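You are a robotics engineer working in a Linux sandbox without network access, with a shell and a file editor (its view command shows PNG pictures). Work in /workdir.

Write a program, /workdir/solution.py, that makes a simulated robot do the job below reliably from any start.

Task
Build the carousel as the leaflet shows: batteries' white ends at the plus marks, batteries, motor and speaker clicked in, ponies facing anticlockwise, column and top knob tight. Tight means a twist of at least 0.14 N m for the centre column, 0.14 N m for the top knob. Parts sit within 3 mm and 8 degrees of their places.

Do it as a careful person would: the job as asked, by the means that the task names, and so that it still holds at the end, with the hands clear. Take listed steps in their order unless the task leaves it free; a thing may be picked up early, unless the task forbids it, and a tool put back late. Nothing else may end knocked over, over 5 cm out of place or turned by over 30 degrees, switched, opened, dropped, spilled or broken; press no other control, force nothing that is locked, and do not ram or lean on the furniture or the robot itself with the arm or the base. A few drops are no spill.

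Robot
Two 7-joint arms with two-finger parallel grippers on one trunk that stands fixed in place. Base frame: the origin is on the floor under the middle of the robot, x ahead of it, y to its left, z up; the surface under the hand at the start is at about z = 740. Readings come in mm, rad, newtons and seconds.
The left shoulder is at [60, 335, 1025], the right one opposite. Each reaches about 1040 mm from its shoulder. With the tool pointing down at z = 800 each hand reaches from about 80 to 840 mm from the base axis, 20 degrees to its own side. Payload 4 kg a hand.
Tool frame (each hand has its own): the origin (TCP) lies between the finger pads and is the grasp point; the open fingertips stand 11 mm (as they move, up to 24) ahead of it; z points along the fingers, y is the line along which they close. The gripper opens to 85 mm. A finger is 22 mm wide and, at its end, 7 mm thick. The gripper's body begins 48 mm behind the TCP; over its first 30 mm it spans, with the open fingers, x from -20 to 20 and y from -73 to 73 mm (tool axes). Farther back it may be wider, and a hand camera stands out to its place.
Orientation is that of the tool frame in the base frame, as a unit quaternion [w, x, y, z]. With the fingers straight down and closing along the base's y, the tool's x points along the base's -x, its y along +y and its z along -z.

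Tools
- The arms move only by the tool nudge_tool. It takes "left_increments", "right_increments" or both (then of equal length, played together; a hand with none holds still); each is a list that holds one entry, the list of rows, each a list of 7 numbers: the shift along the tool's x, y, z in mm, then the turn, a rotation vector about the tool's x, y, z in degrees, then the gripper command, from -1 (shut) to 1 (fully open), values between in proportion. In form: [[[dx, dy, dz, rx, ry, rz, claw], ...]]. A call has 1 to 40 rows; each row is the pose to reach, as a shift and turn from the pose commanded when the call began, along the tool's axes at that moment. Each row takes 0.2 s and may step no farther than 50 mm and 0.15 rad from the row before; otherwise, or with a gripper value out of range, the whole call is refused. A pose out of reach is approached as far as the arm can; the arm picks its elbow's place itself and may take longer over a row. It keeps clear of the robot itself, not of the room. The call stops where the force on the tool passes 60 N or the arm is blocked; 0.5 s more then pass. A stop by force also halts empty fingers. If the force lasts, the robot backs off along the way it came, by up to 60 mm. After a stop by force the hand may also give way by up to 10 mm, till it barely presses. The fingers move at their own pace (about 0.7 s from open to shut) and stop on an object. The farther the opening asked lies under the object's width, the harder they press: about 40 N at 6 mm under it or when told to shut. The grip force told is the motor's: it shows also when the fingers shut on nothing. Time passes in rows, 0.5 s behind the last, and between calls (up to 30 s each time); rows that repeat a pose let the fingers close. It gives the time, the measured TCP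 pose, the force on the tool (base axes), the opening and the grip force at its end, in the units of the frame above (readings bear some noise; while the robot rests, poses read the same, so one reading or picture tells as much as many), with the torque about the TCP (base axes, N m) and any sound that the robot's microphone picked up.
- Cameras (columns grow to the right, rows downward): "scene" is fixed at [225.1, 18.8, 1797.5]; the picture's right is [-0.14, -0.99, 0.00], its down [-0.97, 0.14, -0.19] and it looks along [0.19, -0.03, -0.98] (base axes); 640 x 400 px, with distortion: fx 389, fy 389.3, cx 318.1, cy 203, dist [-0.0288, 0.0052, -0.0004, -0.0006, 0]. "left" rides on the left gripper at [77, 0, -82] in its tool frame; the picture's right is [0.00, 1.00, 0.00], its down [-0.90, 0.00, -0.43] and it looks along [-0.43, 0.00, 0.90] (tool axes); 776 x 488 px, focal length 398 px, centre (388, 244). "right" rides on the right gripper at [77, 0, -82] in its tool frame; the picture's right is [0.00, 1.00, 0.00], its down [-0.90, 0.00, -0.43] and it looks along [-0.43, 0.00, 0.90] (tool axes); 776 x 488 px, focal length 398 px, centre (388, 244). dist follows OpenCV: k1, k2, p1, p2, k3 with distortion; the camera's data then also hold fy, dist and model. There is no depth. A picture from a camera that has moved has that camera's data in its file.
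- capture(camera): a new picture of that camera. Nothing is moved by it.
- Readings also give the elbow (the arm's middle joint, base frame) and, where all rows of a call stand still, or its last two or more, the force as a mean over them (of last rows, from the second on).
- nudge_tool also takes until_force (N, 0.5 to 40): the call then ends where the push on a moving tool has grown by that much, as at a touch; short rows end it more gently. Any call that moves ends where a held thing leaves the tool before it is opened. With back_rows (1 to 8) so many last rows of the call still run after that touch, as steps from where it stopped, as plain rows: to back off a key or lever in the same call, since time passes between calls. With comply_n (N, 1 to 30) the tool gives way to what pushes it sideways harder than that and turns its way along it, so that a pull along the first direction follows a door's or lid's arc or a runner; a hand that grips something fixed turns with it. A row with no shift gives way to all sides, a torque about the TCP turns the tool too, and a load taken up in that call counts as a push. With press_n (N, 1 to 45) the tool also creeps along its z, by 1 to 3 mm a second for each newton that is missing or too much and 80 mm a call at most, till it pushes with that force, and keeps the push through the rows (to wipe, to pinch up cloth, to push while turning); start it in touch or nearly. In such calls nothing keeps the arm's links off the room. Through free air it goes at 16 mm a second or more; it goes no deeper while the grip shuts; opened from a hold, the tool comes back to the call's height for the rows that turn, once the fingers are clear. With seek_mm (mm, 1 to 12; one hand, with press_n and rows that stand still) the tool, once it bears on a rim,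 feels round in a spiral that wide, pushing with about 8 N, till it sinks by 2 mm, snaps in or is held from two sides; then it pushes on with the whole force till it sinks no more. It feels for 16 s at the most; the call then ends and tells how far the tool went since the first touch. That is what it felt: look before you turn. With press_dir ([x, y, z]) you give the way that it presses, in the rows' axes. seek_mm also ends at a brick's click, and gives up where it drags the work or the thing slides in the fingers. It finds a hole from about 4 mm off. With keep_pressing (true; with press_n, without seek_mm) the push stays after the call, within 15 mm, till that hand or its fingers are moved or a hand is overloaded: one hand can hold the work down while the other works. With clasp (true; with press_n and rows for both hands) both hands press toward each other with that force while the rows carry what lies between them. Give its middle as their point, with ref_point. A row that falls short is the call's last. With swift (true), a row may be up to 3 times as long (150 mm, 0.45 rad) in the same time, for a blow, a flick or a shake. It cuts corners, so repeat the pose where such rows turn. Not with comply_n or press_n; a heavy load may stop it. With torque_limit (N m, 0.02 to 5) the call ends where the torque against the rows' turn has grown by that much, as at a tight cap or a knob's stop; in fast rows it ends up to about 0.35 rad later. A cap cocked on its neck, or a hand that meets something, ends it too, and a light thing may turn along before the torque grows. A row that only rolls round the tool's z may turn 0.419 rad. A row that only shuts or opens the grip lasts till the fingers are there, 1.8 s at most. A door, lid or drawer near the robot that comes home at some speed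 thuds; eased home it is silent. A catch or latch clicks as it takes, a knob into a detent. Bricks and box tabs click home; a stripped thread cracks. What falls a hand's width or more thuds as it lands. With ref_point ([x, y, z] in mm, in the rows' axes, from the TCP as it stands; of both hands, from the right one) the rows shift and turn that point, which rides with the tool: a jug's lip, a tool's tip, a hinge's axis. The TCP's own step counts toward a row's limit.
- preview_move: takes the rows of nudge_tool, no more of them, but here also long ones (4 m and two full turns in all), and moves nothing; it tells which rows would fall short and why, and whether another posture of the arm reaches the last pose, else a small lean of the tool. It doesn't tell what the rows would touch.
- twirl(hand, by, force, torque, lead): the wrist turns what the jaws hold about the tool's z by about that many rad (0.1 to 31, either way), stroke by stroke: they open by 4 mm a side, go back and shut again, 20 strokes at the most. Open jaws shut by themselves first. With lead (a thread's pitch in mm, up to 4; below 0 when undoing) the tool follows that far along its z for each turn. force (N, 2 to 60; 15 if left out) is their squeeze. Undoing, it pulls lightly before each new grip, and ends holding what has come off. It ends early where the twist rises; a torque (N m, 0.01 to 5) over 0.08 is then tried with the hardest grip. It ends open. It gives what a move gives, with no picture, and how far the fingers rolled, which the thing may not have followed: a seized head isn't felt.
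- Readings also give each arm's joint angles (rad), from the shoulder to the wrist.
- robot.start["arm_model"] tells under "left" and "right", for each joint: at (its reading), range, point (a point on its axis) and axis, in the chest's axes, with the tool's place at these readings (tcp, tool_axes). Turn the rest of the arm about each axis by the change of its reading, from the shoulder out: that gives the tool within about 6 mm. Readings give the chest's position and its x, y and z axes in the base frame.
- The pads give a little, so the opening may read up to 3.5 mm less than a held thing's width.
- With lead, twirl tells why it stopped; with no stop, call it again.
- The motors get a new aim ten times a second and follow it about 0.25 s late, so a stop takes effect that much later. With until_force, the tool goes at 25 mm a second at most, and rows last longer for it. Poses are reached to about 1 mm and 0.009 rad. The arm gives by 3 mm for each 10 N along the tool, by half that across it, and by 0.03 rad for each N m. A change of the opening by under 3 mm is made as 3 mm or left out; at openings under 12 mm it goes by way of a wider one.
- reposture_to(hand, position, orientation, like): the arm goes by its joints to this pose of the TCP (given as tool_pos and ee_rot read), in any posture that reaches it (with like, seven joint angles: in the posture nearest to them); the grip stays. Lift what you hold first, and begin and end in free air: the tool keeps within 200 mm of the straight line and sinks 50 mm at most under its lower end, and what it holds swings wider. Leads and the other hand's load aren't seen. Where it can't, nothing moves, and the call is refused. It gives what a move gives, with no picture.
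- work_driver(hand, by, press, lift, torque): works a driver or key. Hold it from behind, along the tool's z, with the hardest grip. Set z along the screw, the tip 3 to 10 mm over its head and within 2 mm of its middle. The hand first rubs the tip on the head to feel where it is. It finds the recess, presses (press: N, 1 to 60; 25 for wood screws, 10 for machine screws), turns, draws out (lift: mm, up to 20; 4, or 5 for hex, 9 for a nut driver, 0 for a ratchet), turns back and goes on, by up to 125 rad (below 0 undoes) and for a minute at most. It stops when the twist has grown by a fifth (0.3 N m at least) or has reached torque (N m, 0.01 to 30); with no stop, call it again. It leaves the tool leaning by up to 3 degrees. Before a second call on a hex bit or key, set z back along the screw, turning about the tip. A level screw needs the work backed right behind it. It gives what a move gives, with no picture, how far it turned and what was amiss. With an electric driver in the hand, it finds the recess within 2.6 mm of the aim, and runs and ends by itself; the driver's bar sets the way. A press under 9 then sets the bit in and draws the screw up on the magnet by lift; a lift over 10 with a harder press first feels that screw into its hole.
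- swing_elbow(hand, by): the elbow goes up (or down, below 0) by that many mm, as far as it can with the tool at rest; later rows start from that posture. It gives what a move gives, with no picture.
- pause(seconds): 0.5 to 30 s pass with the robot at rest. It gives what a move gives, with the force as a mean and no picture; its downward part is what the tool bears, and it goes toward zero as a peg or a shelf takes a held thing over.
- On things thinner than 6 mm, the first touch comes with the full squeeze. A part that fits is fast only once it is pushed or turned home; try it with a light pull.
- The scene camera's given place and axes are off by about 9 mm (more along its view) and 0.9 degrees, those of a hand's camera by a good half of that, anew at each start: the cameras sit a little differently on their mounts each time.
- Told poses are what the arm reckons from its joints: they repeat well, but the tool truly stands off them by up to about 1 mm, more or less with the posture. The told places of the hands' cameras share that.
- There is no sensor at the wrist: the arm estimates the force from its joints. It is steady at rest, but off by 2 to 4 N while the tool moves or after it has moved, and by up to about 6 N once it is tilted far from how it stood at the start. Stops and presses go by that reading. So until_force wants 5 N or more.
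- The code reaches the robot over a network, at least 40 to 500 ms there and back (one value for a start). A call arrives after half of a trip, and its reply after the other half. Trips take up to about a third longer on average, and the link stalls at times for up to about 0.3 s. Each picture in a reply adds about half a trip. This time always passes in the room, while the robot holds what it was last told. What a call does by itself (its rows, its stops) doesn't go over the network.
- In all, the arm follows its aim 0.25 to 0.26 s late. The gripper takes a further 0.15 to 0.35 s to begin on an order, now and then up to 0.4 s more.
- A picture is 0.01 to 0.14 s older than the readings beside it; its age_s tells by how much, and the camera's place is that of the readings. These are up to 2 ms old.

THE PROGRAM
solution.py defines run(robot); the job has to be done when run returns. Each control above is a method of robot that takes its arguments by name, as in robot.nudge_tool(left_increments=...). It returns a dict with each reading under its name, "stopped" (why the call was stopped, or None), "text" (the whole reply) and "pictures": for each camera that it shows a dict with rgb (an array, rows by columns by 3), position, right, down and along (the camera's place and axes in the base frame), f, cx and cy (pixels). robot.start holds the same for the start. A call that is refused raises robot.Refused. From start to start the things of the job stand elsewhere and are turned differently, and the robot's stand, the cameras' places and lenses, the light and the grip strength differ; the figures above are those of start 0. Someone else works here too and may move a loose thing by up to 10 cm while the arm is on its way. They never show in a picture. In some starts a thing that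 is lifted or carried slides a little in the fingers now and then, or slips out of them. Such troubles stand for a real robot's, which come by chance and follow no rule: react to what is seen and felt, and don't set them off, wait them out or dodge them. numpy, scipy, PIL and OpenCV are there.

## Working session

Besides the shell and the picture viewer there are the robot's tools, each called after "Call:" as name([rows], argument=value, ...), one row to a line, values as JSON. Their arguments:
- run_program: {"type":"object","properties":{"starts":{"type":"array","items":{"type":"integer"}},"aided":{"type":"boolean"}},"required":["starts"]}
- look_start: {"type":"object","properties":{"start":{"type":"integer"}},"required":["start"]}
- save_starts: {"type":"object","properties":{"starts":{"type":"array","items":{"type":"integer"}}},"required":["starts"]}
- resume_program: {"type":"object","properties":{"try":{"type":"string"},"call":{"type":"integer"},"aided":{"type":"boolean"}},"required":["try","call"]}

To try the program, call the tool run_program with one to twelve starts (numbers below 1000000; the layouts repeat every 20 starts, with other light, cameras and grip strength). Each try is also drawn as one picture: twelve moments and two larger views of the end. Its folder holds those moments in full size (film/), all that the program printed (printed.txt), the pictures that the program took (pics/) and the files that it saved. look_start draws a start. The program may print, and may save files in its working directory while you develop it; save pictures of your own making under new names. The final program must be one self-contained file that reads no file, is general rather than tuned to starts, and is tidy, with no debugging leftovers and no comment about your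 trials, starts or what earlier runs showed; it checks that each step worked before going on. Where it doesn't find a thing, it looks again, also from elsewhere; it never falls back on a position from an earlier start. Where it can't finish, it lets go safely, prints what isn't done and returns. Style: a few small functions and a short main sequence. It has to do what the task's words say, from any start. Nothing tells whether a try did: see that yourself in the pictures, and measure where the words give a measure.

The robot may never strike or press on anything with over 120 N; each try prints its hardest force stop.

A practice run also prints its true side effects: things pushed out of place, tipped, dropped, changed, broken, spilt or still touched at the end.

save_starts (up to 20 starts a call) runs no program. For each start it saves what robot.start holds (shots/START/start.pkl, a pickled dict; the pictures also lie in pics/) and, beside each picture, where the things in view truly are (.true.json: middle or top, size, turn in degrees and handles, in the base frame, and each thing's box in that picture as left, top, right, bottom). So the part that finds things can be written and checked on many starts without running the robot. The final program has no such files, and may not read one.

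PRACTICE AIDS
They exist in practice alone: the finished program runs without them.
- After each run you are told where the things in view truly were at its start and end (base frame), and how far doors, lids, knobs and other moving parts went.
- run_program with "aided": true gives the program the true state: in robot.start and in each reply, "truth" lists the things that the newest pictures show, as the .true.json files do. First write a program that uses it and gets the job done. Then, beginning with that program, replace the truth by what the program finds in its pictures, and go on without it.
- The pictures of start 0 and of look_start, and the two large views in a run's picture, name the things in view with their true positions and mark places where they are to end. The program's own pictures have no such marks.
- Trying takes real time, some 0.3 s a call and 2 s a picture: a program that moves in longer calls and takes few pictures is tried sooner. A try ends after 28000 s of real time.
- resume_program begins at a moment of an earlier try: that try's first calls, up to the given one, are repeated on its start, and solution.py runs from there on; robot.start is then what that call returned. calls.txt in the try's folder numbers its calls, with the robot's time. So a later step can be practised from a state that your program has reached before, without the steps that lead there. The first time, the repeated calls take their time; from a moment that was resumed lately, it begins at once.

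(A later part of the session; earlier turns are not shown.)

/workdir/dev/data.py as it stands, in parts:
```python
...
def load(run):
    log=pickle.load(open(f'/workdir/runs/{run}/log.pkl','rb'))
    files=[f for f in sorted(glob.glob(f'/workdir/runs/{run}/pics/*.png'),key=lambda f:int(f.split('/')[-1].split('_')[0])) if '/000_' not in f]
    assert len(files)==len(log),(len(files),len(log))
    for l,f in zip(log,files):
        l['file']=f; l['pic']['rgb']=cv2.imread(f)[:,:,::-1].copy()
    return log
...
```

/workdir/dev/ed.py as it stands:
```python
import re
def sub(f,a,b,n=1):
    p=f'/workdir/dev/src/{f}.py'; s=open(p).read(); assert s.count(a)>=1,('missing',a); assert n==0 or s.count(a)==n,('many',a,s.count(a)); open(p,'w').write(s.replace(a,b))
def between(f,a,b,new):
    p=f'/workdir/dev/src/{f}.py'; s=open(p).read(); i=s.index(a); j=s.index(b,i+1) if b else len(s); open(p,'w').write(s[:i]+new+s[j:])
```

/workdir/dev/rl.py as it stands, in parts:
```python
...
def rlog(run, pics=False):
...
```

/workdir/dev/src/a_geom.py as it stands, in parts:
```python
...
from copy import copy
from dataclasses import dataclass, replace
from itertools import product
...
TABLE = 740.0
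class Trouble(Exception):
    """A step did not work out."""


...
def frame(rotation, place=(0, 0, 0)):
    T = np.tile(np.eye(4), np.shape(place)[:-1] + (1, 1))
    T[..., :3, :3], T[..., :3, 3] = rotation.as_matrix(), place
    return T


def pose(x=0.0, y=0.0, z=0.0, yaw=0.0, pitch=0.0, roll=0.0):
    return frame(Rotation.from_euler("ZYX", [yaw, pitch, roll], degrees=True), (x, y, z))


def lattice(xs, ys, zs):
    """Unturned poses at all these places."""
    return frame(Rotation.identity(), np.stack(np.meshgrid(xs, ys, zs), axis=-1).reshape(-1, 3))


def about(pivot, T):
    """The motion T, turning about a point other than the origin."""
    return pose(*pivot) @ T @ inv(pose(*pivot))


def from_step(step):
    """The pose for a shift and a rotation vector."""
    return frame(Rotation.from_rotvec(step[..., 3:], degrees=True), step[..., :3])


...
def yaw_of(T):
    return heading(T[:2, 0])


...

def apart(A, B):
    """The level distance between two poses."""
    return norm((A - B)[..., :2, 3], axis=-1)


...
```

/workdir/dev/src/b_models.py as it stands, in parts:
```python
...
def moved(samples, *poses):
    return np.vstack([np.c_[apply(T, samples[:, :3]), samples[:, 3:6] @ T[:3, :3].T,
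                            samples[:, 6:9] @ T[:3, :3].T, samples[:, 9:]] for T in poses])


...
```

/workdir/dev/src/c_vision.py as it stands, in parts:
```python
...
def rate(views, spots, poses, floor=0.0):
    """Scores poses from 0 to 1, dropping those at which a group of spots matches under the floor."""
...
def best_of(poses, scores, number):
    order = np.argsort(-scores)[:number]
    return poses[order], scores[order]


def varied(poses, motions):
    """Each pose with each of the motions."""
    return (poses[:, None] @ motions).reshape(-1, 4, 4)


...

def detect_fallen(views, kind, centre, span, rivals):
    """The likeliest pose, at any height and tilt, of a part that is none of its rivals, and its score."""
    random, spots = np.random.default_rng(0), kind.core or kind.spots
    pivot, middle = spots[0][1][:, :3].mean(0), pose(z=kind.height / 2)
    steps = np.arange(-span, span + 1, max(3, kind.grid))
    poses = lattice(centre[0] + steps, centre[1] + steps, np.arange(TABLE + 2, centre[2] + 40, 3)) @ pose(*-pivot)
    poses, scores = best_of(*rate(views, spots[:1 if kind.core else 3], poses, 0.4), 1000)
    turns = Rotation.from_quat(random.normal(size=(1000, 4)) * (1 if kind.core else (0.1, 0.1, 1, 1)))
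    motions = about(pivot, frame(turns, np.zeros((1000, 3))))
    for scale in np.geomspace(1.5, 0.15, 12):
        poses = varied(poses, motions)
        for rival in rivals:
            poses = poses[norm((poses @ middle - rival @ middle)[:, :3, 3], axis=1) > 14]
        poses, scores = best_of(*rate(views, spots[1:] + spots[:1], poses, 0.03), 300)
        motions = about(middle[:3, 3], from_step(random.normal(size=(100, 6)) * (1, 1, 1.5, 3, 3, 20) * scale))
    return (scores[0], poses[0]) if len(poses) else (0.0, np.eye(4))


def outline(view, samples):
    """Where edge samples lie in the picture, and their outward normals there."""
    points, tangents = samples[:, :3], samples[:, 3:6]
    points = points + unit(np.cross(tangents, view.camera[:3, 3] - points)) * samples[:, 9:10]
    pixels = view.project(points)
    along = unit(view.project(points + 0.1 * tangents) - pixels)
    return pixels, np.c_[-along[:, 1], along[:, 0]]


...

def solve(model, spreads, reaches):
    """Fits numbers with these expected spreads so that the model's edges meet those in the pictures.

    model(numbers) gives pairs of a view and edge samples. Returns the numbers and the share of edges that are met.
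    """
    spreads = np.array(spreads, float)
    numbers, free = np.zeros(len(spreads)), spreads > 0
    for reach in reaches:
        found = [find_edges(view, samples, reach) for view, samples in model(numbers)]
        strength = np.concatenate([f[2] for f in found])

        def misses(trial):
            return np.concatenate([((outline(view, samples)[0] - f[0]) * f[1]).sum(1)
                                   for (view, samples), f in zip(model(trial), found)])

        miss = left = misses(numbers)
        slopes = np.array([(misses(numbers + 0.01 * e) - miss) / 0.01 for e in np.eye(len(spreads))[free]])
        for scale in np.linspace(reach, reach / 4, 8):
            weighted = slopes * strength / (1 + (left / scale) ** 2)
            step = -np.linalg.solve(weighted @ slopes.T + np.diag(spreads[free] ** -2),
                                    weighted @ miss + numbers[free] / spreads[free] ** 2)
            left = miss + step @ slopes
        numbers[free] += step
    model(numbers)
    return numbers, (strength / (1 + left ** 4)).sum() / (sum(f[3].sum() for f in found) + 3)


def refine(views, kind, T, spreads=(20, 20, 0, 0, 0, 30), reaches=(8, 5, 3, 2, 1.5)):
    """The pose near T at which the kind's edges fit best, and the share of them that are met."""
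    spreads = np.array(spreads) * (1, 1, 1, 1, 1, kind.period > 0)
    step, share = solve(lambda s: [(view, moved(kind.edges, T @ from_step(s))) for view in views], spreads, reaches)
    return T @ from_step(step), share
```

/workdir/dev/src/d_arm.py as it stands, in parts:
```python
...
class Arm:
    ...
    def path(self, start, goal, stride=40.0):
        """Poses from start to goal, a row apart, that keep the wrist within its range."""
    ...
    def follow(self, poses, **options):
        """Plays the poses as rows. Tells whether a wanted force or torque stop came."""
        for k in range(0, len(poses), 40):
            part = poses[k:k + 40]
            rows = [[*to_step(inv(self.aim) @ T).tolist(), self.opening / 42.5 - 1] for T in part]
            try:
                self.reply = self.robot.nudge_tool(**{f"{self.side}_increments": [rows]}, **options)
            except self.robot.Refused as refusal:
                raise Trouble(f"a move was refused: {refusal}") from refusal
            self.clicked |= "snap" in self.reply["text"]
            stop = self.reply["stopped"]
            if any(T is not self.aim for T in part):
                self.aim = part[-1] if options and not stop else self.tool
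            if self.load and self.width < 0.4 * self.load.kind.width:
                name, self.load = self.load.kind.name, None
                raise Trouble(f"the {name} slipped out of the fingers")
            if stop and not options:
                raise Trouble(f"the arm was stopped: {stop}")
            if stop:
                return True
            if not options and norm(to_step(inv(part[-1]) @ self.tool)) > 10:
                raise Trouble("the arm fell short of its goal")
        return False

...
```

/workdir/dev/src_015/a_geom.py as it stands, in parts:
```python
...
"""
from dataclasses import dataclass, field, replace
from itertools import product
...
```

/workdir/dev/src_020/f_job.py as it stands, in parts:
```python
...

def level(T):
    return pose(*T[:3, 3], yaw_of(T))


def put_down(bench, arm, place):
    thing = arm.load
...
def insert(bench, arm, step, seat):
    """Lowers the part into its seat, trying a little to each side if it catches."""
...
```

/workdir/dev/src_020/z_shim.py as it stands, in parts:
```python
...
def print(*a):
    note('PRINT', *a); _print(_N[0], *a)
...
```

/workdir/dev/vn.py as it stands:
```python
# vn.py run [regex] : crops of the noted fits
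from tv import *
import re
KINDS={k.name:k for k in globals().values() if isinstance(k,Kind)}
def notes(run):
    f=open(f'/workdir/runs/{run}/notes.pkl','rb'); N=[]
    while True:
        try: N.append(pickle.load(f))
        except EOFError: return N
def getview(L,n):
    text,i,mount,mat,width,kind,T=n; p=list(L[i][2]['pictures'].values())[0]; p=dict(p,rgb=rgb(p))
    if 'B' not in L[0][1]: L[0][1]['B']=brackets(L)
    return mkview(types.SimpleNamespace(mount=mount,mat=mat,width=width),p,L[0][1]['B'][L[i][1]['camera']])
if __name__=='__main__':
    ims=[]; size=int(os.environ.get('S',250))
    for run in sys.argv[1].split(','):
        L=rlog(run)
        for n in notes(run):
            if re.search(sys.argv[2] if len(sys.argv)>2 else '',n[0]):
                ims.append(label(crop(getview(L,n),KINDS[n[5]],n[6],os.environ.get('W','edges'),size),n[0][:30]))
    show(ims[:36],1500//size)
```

View /workdir/start0/pics/000_scene.png

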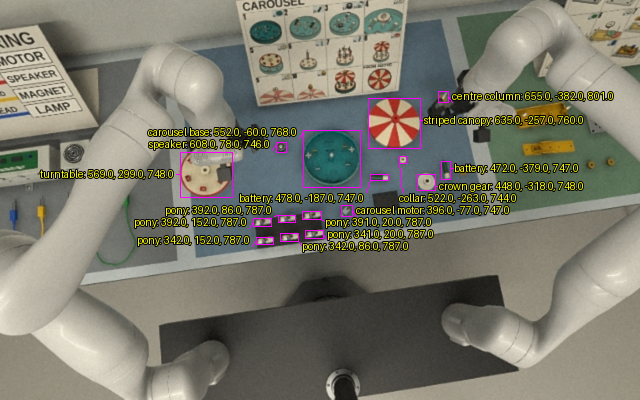

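```bash
cd /workdir/runs; grep -h -B2 -A3 "slipped out" 020_*/notes.txt | cut -c1-220 | head -40; echo; grep -h "gripped" 020_*/notes.txt | awk '{print $3,$4,$5,$6}' | sort | awk '{k=$1; a[k]=a[k]" "$(NF-1)"/"int($NF)} END{for(k in a) print k,a[k]}' | cut -c1-250; echo; for s in 2 4 7; do grep -h "stroke" 020_start$s/notes.txt | awk '{printf "%s ", $NF}'; echo; done; cat ../dev/t_hold.py; cat ../dev/tv.py
```

```text
 332 sight pony 0.65 0.69 [ 0.64 -2.22 -0.    0.    0.   -1.37]
 336 gripped pony 4.80 36.8
 337 PRINT Trouble: the pony slipped out of the fingers.
 361 missing []
 361 plan pony right 0.88 [342.  14. 837.  -0.   0. -48.] [ 547. -113.  866.   -0.    0.   59.]
 363 sight pony 0.49 0.29 [ 0.15 -1.   -0.    0.    0.    2.25]
--
  48 gripped battery 14.00 23.9
  50    > stopped in row 2 (right hand): the held thing left the tool; the commanded pose is now the measured one
  50 PRINT Trouble: the battery slipped out of the fingers.
  73 missing []
  73 plan battery right 1.02 [ 528. -279.  767.   -0.    0.   80.] [616. -43. 775.   0.   0. -29.]
  75 sight base 0.74 0.84 [ 0.74 -0.92  0.    0.    0.    0.09]

crown  18.40/33 18.40/40 18.70/30 18.80/23
battery  13.90/23 13.90/24 13.90/30 13.90/30 14.00/23 14.00/23 14.00/23 14.00/31 14.00/32 14.00/39 14.00/39 14.00/39 14.10/32 14.10/32
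motor  19.60/24 19.60/39 19.90/30 20.00/32 20.00/40
centre  21.10/31 21.20/23 21.20/39 21.60/32
speaker  27.20/23 27.20/39 27.60/23 27.60/23 28.00/32 28.10/30
turntable  25.30/32 25.90/30 26.00/23 26.00/40
canopy  23.50/30 23.70/32 24.00/23
top  21.60/30 22.00/24 22.10/32
pony  4.80/20 4.80/20 4.80/21 4.80/21 4.80/21 4.80/21 4.80/27 4.80/27 4.80/27 4.80/28 4.80/28 4.80/28 4.80/29 4.80/29 4.80/29 4.80/29 4.80/30 4.80/30 4.80/36 4.80/36 4.80/37 4.80/37 4.80/37
collar  19.60/24 19.90/30 20.00/32

0.00 0.00 0.03 0.03 0.02 0.24 0.02 0.00 0.02 0.01 0.00 0.04 0.02 0.01 0.10 0.13 0.13 0.14 
0.02 0.02 0.01 0.00 0.01 0.25 0.03 0.01 0.00 0.01 0.01 0.00 0.02 0.01 0.01 0.00 0.01 0.01 0.02 0.16 0.16 0.18 0.19 
0.00 0.03 0.04 0.03 0.09 0.03 0.02 0.00 0.02 0.42 0.01 0.03 0.02 -0.13 0.02 -0.02 0.01 0.08 0.02 0.01 -0.01 0.14 0.11 0.11 0.23 
# refits the held parts with given spreads; prints steps from the nominal grip
from vn import *
spreads0=eval(sys.argv[2]); pat=sys.argv[3] if len(sys.argv)>3 else ''
R={}
for run in sorted(sum([glob.glob('/workdir/runs/'+g) for g in sys.argv[1].split(',')],[])):
    run=run.split('/')[-1]; L=rlog(run); N=notes(run)
    for j,n in enumerate(N):
        if ' hold ' not in n[0] or not re.search(pat,n[0]): continue
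        kind=KINDS[n[5]]; v=getview(L,n)
        seen=[m for m in N[:j] if ' sight ' in m[0] and m[5]==n[5]][-1]; side=L[n[1]][1]['camera']
        g=next(r for _,kw,r in L[seen[1]:] if isinstance(r,dict) and r.get(side+'_grasp_force',0)>10)
        hold=inv(frame(Rotation.from_quat(np.roll(g[side+'_ee_rot'],-1)),g[side+'_tool_pos']))@seen[6]
        held=lambda s: pose(z=19)@from_step(s)@pose(z=-19)@hold
        sp=np.array(spreads0)*(1,1,1,1,1,kind.period>0)
        s,share=solve(lambda s:[(v,moved(kind.edges,v.tool@held(s)))],sp,(8,5,3,2,1.5))
        T=v.tool@held(s); t=min([t for t in L[n[1]][2]['truth'] if NAMES.get(t['name'],[0])[0]==n[5]] or [dict(centre=[0,0,0],tilt=0)],key=lambda t:norm(t['centre'][:2]-T[:2,3]))
        R.setdefault(n[5],[]).append((run,n[1],s,share,tilt_of(T),t['tilt'],(t['centre']-apply(T,(0,0,kind.height/2)))@v.tool[:3,:3]))
for k,rows in R.items():
    print(k,'median',np.median([r[2] for r in rows],0),'sd',1.5*np.median(abs(np.array([r[2] for r in rows])-np.median([r[2] for r in rows],0)),0),'share',np.percentile([r[3] for r in rows],[0,50]))
    if pat:
        for r in rows: print('   ',r[0],r[1],r[2],'%.2f tilt %.1f'%r[3:5],r[5],r[6].round(1))
from rl import *
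import json, time, sys, types
for f in ('a_geom','b_models','c_vision'): exec(open(f'/workdir/dev/src/{f}.py').read())
NAMES={'carousel base':('base',90),'crown gear':('crown gear',0),'turntable':('turntable',0),'pony':('pony',0),'striped canopy':('canopy',0),'collar':('collar',0),'battery':('battery',90),'carousel motor':('motor',-90),'speaker':('speaker',0),'centre column':('centre column',0),'top knob':('top knob',0)}
def tpose(t):
    n,o=NAMES[t['name']]; T=pose(t['centre'][0],t['centre'][1],t['foot_top_z'][0],t['yaw']+o)
    return n,(T@pose(-6.45) if n=='motor' else T)
def told_of(p): return frame(Rotation.from_matrix(np.array([p['right'],p['down'],p['along']]).T),p['position'])
def brackets(L):
    B={'left':[],'right':[]}
    for n,kw,r in L:
        if not isinstance(r,dict): continue
        if 'left_tool_pos' in r: last=r
        for s,p in r['pictures'].items():
            if s in B: B[s].append(to_step(inv(frame(Rotation.from_quat(np.roll(last[s+'_ee_rot'],-1)),last[s+'_tool_pos']))@told_of(p)))
    return {s:from_step(np.mean(b,0)) for s,b in B.items()}
def mkview(arm,p,B):
    arm.brackets=[]; arm.tool=told_of(p)@inv(B); return View(arm,p)
def views_of(run):
    L=rlog(run); arms={s:types.SimpleNamespace(side=s,mount=np.eye(4),width=85,mat=None) for s in ('left','right')}; V=[]; truth=[]; B=brackets(L)
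    for i,(n,kw,r) in enumerate(L):
        if not isinstance(r,dict): continue
        for s in arms:
            if s+'_grip_width' in r: arms[s].width=r[s+'_grip_width']
        for t in r.get('truth',[]) if i<40 else []:
            if t['name'] in NAMES:
                k,T=tpose(t)
                if not any(k==k2 and apart(T,T2)<3 for k2,T2 in truth): truth.append((k,T))
        if n=='capture' and kw['camera']!='scene':
            p=r['pictures'][kw['camera']]; p['rgb']=rgb(p); v=mkview(arms[kw['camera']],p,B[kw['camera']]); v.i=i; V.append(v)
    for s,a in arms.items(): a.mat=mat_colour([v for v in V if v.arm is a][:6])
    return V,truth,arms
def crop(v,kind,T,what='spots',size=220,E=None):
    P=v.project(apply(T,np.vstack(kind.solids))); c=(P.min(0)+P.max(0))/2; half=(P.max(0)-P.min(0)).max()*0.62+4; sc=size/2/half
    im=cv2.warpAffine(v.rgb,np.array([[sc,0,-(c[0]-half)*sc],[0,sc,-(c[1]-half)*sc]]),(size,size),flags=cv2.INTER_CUBIC); im=np.clip(im*1.2,0,255).astype(np.uint8)
    groups=kind.spots if what=='spots' else [('e',kind.edges)] if what=='edges' else []
    for col,S in groups:
        S=moved(S,T)
        if what=='spots': Q=v.project(S[:,:3])[v.faces(T[:3,3],S[:,6:9])]
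        else: Q=outline(v,S)[0]; Q=Q[v.faces(S[:,:3],S[:,6:9])&(v.clear[v.cells(Q)]>0)]
        for q in Q: cv2.circle(im,tuple(int(round(u)) for u in (q-c+half)*sc),1,(0,255,0) if col.startswith('not') else (255,0,255),-1)
    return im
def label(im,t): cv2.putText(im,t,(2,12),0,0.42,(255,255,0),1); return im
```

```bash
cd /workdir/runs; grep -h -E "insert|snap|confirm" 020_start2/notes.txt 020_start7/notes.txt| cut -c1-150
```

```text
  87 insert battery (0, 0) [0.04 0.24 5.1 ] False z 12.90
  88    > heard: snap
  94 confirm [ 0.24 -0.56  0.    0.    0.    1.4 ] 0.49
 107 insert battery (0, 0) [0.27 0.52 3.84] False z 11.65
 108    > heard: snap
 114 confirm [0.17 0.06 0.   0.   0.   1.04] 0.48
 126 insert speaker (0, 0) [-0.05  0.06  1.08] False z 5.08
 127    > heard: snap
 132 confirm [ 0.09 -0.22  0.    0.    0.   -0.  ] 0.79
 144 insert motor (0, 0) [-0.07  0.5   2.81] False z 6.81
 148    > heard: snap
 152 confirm [-0.33  0.27  0.    0.    0.   -0.42] 0.83
 165 insert crown gear (0, 0) [ 0.26  0.11 -0.49] False z 14.51
 170 confirm [-0.08 -0.35  0.    0.    0.    0.05] 0.57
 186 insert turntable (0, 0) [ 0.4  -0.14  0.2 ] False z 30.20
 191 confirm [ 0.03 -0.67  0.    0.    0.   -0.63] 0.94
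 204 insert centre column (0, 0) [-0.12 -0.53  3.55] False z 49.55
 230 confirm [-0.43  0.47  0.    0.    0.    0.  ] 0.73
 242 insert pony (0, 0) [0.96 0.36 0.33] False z 34.33
 247 confirm [-0.36 -0.38  0.    0.    0.    0.  ] 0.71
 261 insert pony (0, 0) [ 0.68  0.14 -0.08] False z 33.93
 266 confirm [-0.13  0.1   0.    0.    0.   -0.83] 0.69
 278 insert pony (0, 0) [ 0.44 -0.33  0.43] False z 34.43
 283 confirm [-0.15  0.02  0.    0.    0.   -0.37] 0.64
 296 insert pony (0, 0) [ 1.23  0.66 -0.76] False z 33.24
 301 confirm [0.19 0.46 0.   0.   0.   0.04] 0.69
 313 insert pony (0, 0) [ 0.65  0.25 -0.18] False z 33.82
 318 confirm [ 0.16  0.96  0.    0.    0.   -0.42] 0.69
 331 insert pony (0, 0) [ 0.94 -0.29  1.  ] False z 35.00
 336 confirm [-0.21 -0.69  0.    0.    0.   -1.74] 0.62
 351 insert canopy (0, 0) [ 0.72  0.22 -0.05] False z 111.95
 356 confirm [ 0.34 -0.36  0.    0.    0.   -0.14] 0.90
 368 insert collar (0, 0) [-0.35  0.03  0.29] False z 152.29
 373 confirm [ 0.43  0.2   0.    0.    0.   -0.  ] 0.73
 385 insert top knob (0, 0) [-0.53  0.97  5.4 ] False z 165.40
 436 confirm [0.7  0.18 0.   0.   0.   0.  ] 0.68
  53    > heard: snap
  53 insert battery (0, 0) [-0.34  0.44  3.1 ] True z 10.90
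  58 confirm [-0.36 -0.05  0.    0.    0.    0.62] 0.51
  70 insert battery (0, 0) [0.27 0.23 3.1 ] False z 10.90
  71    > heard: snap
  77 confirm [-0.01 -0.12  0.    0.    0.    0.71] 0.51
  89 insert speaker (0, 0) [-0.51  0.46  1.48] False z 5.48
  90    > heard: snap
  95 confirm [-0.26  0.24  0.    0.    0.    0.  ] 0.79
 107 insert motor (0, 0) [ 0.51 -0.25  2.02] False z 6.02
 111    > heard: snap
 115 confirm [-0.79 -0.11  0.    0.    0.    0.24] 0.81
 159 insert crown gear (0, 0) [ 0.48 -0.03 -0.59] False z 14.41
 164 confirm [ 0.28 -0.47  0.    0.    0.    0.06] 0.51
 179 insert turntable (0, 0) [ 0.84 -0.08  0.43] False z 30.43
 184 confirm [-0.16  0.06  0.    0.    0.   -0.19] 0.92
 197 insert centre column (0, 0) [ 0.33 -0.29  4.62] False z 50.62
 243 confirm [0.14 0.67 0.   0.   0.   0.  ] 0.65
 255 insert pony (0, 0) [0.29 0.81 0.7 ] False z 34.70
 260 confirm [0.18 0.59 0.   0.   0.   0.28] 0.74
 273 insert pony (0, 0) [-0.11 -0.02 -0.19] False z 33.81
 278 confirm [-0.28  0.38  0.    0.    0.    0.2 ] 0.71
 290 insert pony (0, 0) [ 0.35  0.21 -0.18] False z 33.82
 295 confirm [-0.35  0.74  0.    0.    0.    0.28] 0.65
 307 insert pony (0, 0) [ 1.01 -0.68  0.12] False z 34.12
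 312 confirm [-0.02  0.32  0.    0.    0.    0.37] 0.67
 324 insert pony (0, 0) [ 0.17 -0.51  0.13] False z 34.13
 329 confirm [-0.13  0.6   0.    0.    0.    0.48] 0.68
 341 insert pony (0, 0) [ 0.7  -0.08 -0.39] False z 33.61
 346 confirm [-0.16  0.29  0.    0.    0.    0.1 ] 0.72
 363 insert canopy (0, 0) [ 0.41  0.56 -0.24] False z 111.76
 368 confirm [ 0.42  0.15  0.    0.    0.   -0.15] 0.90
 380 insert collar (0, 0) [-0.   0.3  0. ] False z 152.00
 385 confirm [0.58 0.72 0.   0.   0.   0.  ] 0.77
 397 insert top knob (0, 0) [-0.9  -0.69  5.5 ] False z 165.50
 462 confirm [-0.19  0.9   0.    0.    0.    0.  ] 0.65
```

```bash
cd /workdir/dev; time python t_hold.py '020_start2' '(3,0.7,2,1,5,6)' . | cut -c1-170; python t_hold.py '020_start[04567]' '(3,0.7,2,1,5,6)'; python t_hold.py '020_start[04567]' '(3,0.5,0.15,0.5,1,3)'
```

```text
battery median [ 0.47  0.96  0.99 -0.06 -0.84 -1.71] sd [0.11 0.35 0.34 0.01 0.38 0.06] share [0.63 0.63]
    020_start2 85 [ 0.54  1.19  0.76 -0.06 -0.59 -1.67] 0.63 tilt 0.4 105 [-2.4 -2.2 -0.3]
    020_start2 105 [ 0.39  0.72  1.21 -0.07 -1.09 -1.75] 0.63 tilt 1.1 1 [-2.4 -2.2  0.1]
speaker median [-0.16  0.91  0.62  0.08 -0.14  0.  ] sd [0. 0. 0. 0. 0. 0.] share [0.81 0.81]
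    020_start2 124 [-0.16  0.91  0.62  0.08 -0.14  0.  ] 0.81 tilt 0.1 0 [-2.1 -1.7  0.3]
motor median [ 0.35  1.55  0.37  0.12  0.31 -1.02] sd [0. 0. 0. 0. 0. 0.] share [0.85 0.85]
    020_start2 142 [ 0.35  1.55  0.37  0.12  0.31 -1.02] 0.85 tilt 0.4 0 [-9.5 -1.8  0.7]
crown gear median [ 1.04  0.82 -1.29  0.12  0.22 -0.09] sd [0. 0. 0. 0. 0. 0.] share [0.6 0.6]
    020_start2 163 [ 1.04  0.82 -1.29  0.12  0.22 -0.09] 0.60 tilt 0.7 0 [-2.  -2.6  1.5]
turntable median [-0.38  0.16  0.45 -0.18  0.21 -0.08] sd [0. 0. 0. 0. 0. 0.] share [0.88 0.88]
    020_start2 184 [-0.38  0.16  0.45 -0.18  0.21 -0.08] 0.88 tilt 0.9 1 [-0.2 -0.5  0.1]
centre column median [ 0.86  0.73 -0.83  0.58 -0.13  0.  ] sd [0. 0. 0. 0. 0. 0.] share [0.66 0.66]
    020_start2 202 [ 0.86  0.73 -0.83  0.58 -0.13  0.  ] 0.66 tilt 0.9 1 [-1.5 -2.9  0.5]
pony median [ 0.98  0.89 -0.55  0.28 -1.1   0.95] sd [0.72 0.57 0.46 0.17 1.33 2.  ] share [0.78 0.87]
    020_start2 240 [ 2.31  1.18 -0.86  0.2  -2.04 -1.59] 0.82 tilt 1.8 0 [-3.  -1.9  1.4]
    020_start2 259 [ 0.43  0.08 -0.    0.21 -0.27  0.98] 0.90 tilt 0.5 1 [-1.6  0.6 -0.1]
    020_start2 276 [ 0.57  0.01 -0.39  0.13  0.01  0.83] 0.90 tilt 0.3 1 [-0.6 -1.3  0.3]
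    020_start2 294 [ 1.    0.87 -0.71  0.36 -1.51  0.92] 0.86 tilt 1.5 0 [-1.7 -2.1  0.4]
    020_start2 311 [ 0.96  1.35 -0.85  0.51 -0.69  6.88] 0.78 tilt 0.5 0 [-0.1 -1.8 -0.1]
    020_start2 329 [ 2.12  0.91  1.51  0.52 -4.08  7.02] 0.88 tilt 3.7 2 [-2.6 -1.3  1.2]
canopy median [ 0.2   0.57  0.89  0.1  -0.77  5.14] sd [0. 0. 0. 0. 0. 0.] share [0.9 0.9]
    020_start2 349 [ 0.2   0.57  0.89  0.1  -0.77  5.14] 0.90 tilt 0.9 1 [-1.2 -1.9 -0.3]
collar median [-0.7   0.73  0.91  0.06  1.05  0.  ] sd [0. 0. 0. 0. 0. 0.] share [0.79 0.79]
    020_start2 366 [-0.7   0.73  0.91  0.06  1.05  0.  ] 0.79 tilt 1.1 0 [-1.4 -1.8 -1.1]
top knob median [ 0.94  1.35 -1.16  0.26 -6.2   0.  ] sd [0. 0. 0. 0. 0. 0.] share [0.54 0.54]
    020_start2 383 [ 0.94  1.35 -1.16  0.26 -6.2   0.  ] 0.54 tilt 5.9 0 [-620.8   92.   940.3]
battery median [ 0.44  0.17 -0.38 -0.01 -0.18  0.02] sd [0.53 0.62 0.58 0.03 0.4  0.47] share [0.64 0.71]
speaker median [-0.04  0.36  0.06 -0.03 -0.27  0.  ] sd [0.01 0.6  0.2  0.1  0.15 0.  ] share [0.81 0.84]
motor median [ 0.21  0.04 -0.48 -0.01  0.32  0.25] sd [0.32 0.09 0.11 0.05 0.59 0.18] share [0.83 0.85]
crown gear median [ 0.28 -0.4  -0.61  0.15 -0.18  0.91] sd [0.35 0.27 0.7  0.25 0.15 1.91] share [0.57 0.57]
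turntable median [ 0.36 -0.19 -0.33 -0.12 -0.01  0.01] sd [0.21 0.55 0.06 0.13 0.03 0.11] share [0.78 0.84]
centre column median [ 0.62  0.04 -1.06  0.12  0.1   0.  ] sd [0.56 0.1  0.35 0.34 0.02 0.  ] share [0.67 0.74]
pony median [ 0.91  0.29 -0.57  0.16 -0.74  0.81] sd [0.29 0.2  0.26 0.17 0.36 0.27] share [0.82 0.87]
canopy median [-0.06 -0.08  0.02 -0.12 -0.12 -0.08] sd [0.05 0.62 0.6  0.1  0.01 0.08] share [0.89 0.89]
collar median [-0.71  1.01  0.12  0.09  1.    0.  ] sd [0.03 0.05 0.11 0.17 0.01 0.  ] share [0.78 0.78]
top knob median [-0.16 -0.28  0.14 -0.12 -0.71  0.  ] sd [0.28 0.48 0.2  0.13 1.43 0.  ] share [0.63 0.63]
battery median [-0.11  0.15 -0.01 -0.   -0.23 -0.08] sd [0.41 0.5  0.01 0.01 0.26 0.43] share [0.5  0.69]
speaker median [-0.05  0.35  0.   -0.01 -0.2   0.  ] sd [0.18 0.58 0.02 0.04 0.3  0.  ] share [0.81 0.83]
motor median [ 0.03  0.03 -0.01 -0.01  0.    0.22] sd [0.39 0.1  0.01 0.02 0.41 0.22] share [0.84 0.84]
crown gear median [-0.08 -0.37 -0.    0.04 -0.23  0.43] sd [0.   0.14 0.01 0.02 0.03 0.09] share [0.54 0.55]
turntable median [ 0.33 -0.19 -0.23 -0.09 -0.04  0.02] sd [0.22 0.53 0.04 0.1  0.01 0.1 ] share [0.77 0.82]
centre column median [-0.04  0.07 -0.02  0.11  0.32  0.  ] sd [0.43 0.   0.01 0.31 0.01 0.  ] share [0.59 0.71]
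pony median [ 0.53  0.22 -0.    0.04 -0.64  0.68] sd [0.21 0.19 0.   0.09 0.43 0.28] share [0.81 0.87]
canopy median [-0.07 -0.08  0.04 -0.07 -0.09 -0.06] sd [0.26 0.59 0.26 0.06 0.09 0.09] share [0.88 0.89]
collar median [-0.65  0.97  0.    0.01  0.4   0.  ] sd [0.01 0.01 0.   0.01 0.03 0.  ] share [0.75 0.79]
top knob median [-0.08 -0.27  0.   -0.06 -0.01  0.  ] sd [0.45 0.47 0.   0.07 0.08 0.  ] share [0.63 0.68]
real	0m1.018s
user	0m1.060s
sys	0m0.084s
```

```bash
cd /workdir/dev; cat > /tmp/e1.py <<'EOF'
from ed import *
sub('a_geom','from dataclasses import dataclass, replace','from dataclasses import dataclass, field, replace')
sub('a_geom','''    """A step did not work out."""
''','''    """Something did not work out, and may be tried again."""


class Failure(Exception):
    """The job cannot be finished."""
''')
sub('a_geom','''def apart(A, B):''','''def level(T):
    return pose(*T[:3, 3], yaw_of(T))


def apart(A, B):''')
between('c_vision','def detect_fallen','def outline','''def detect_fallen(views, kind, centre, span, rivals):
    """Likely poses, at any height and either way up, of a part that is none of its rivals."""
    random, spots, topples = np.random.default_rng(0), kind.core or kind.spots, bool(kind.core)
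    pivot, middle = spots[0][1][:, :3].mean(0), pose(z=kind.height / 2)
    steps = np.arange(-span, span + 1, max(3, kind.grid))
    poses = lattice(centre[0] + steps, centre[1] + steps, np.arange(TABLE + 2, TABLE + 90, 3)) @ pose(*-pivot)
    poses, _ = best_of(*rate(views, spots[:1 if topples else 3], poses, 0.4), 1000)
    turns = Rotation.from_quat(random.normal(size=(1000 if topples else 100, 4)) * (topples, topples, 1, 1))
    motions = about(pivot, frame(turns, np.zeros((len(turns), 3))))
    for scale in np.geomspace(1.5, 0.15, 12):
        poses = varied(poses, motions)
        for rival in rivals:
            poses = poses[norm((poses @ middle - rival @ middle)[:, :3, 3], axis=1) > 14]
        poses, _ = best_of(*rate(views, spots[1:] + spots[:1], poses, 0.03), 300)
        steps = random.normal(size=(100, 6)) * (1, 1, 1.5, 3 * topples, 3 * topples, 20) * scale
        motions = about(middle[:3, 3], from_step(steps))
    flip = about(np.vstack([group for _, group in spots])[:, :3].mean(0), pose(pitch=180))
    return varied(poses[:1], [np.eye(4), flip][:1 + topples])


''')
between('c_vision','def refine(',None,'''def refine(views, kind, T, spreads=(20, 20, 0, 0, 0, 30), reach=8, axes=None):
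    """The pose near T at which the kind's edges fit best, and the share of them that are met.

    The spreads are those of shifts along the axes and of turns about them; these are the thing's own unless given.
    """
    def varied_by(step):
        return T @ from_step(step) if axes is None else axes @ from_step(step) @ inv(axes) @ T

    spreads = np.array(spreads) * (1, 1, 1, 1, 1, kind.period > 0)
    step, share = solve(lambda s: [(view, moved(kind.edges, varied_by(s))) for view in views], spreads, reach)
    return varied_by(step), share


''')
sub('c_vision','def solve(model, spreads, reaches):','def solve(model, spreads, farthest):')
sub('c_vision','    for reach in reaches:\n','    for reach in [pixels for pixels in (24, 14, 8, 5, 3, 2, 1.5) if pixels <= farthest]:\n')
between('d_arm',"            if self.load and self.width","            if stop and not options",'''            if self.load and self.width < 0.4 * self.load.kind.width:
                thing, self.load = self.load, None
                thing.pose = pose(*(self.tool @ self.hold - thing.pose)[:2, 3]) @ thing.pose
                raise Trouble(f"the {thing.kind.name} slipped out of the fingers")
''')
EOF
PYTHONPATH=. python /tmp/e1.py; cd ../runs; grep -n -A4 "gripped" 020_start0/notes.txt | grep -A4 " 336 "; python - <<'EOF'
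import sys; sys.path.insert(0,'/workdir/dev')
from rl import *
L=rlog('020_start0')
for i in range(336,341): print(i,L[i][0],L[i][2]['stopped'],L[i][2]['right_grip_width'],L[i][2]['right_tool_pos'])
EOF
grep -h "left the tool" */notes.txt; grep -h -A2 -B2 "slipped" 01[5-9]*/notes.txt | cut -c1-200; grep -h calib 020*/notes.txt 024*/notes.txt
```

```text
122: 336 gripped pony 4.80 36.8
123- 337 PRINT Trouble: the pony slipped out of the fingers.
124- 361 missing []
125- 361 plan pony right 0.88 [342.  14. 837.  -0.   0. -48.] [ 547. -113.  866.   -0.    0.   59.]
126- 363 sight pony 0.49 0.29 [ 0.15 -1.   -0.    0.    0.    2.25]
336 nudge_tool None 4.8 [341.0, 20.1, 837.4]
337 nudge_tool None 0.0 [341.3, 19.8, 859.9]
338 nudge_tool None 12.8 [341.1, 19.7, 859.9]
339 nudge_tool None 12.8 [341.2, 20.5, 867.8]
340 nudge_tool None 12.8 [368.2, -560.4, 1029.4]
  50    > stopped in row 2 (right hand): the held thing left the tool; the commanded pose is now the measured one
  69    > stopped in row 1 (left hand): the held thing left the tool; the commanded pose is now the measured one
  69 PRINT the arm was stopped: stopped in row 1 (left hand): the held thing left the tool; the commanded pose is now the measured one
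  30 calib right base [ 2.13  1.4  -0.91 -0.18 -0.33  0.08] 0.93
  39 calib left turntable [1.49 4.05 3.47 0.85 0.09 0.1 ] 0.98
  30 calib right canopy [-1.71  0.84  6.6  -0.4  -0.01 -0.79] 0.91
  39 calib left turntable [ -7.17   6.02 -17.26  -0.06  -0.35  -0.13] 0.98
  30 calib right canopy [-3.25  0.79 -1.85 -0.32 -0.37 -0.3 ] 0.98
  39 calib left base [  4.15   0.18 -15.48  -0.08  -0.5   -0.01] 0.92
  30 calib right canopy [ 2.18 -2.19  6.13  0.01  0.21 -0.05] 0.98
  39 calib left turntable [ 1.39 -2.03 -4.98 -0.34 -0.53 -0.23] 0.98
  30 calib right canopy [-2.28 -0.29  5.82  0.32  0.2  -0.  ] 0.97
  39 calib left base [ 0.79 -0.72 -2.36 -0.76 -0.51 -0.31] 0.91
  30 calib right canopy [-4.96 -1.36 -3.25  0.13 -0.27 -0.11] 0.97
  39 calib left base [ 0.39 -0.49 -7.54  0.3   0.23 -0.37] 0.92
  30 calib right canopy [ 2.96 -0.83 -3.41  0.    0.44 -0.24] 0.97
  39 calib left turntable [-5.04  1.57  5.37  0.25  0.47 -1.32] 0.98
  30 calib right canopy [ 3.2   1.31 -1.    0.31 -0.42 -0.06] 0.94
  39 calib left turntable [ 0.28 -0.72  3.67  0.24 -0.21  0.22] 0.96
  30 calib right canopy [ 4.29 -0.1   1.46  0.33 -0.06  0.22] 0.97
  39 calib left turntable [-1.83 -0.87  4.03  0.31  0.08 -0.13] 0.97
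```

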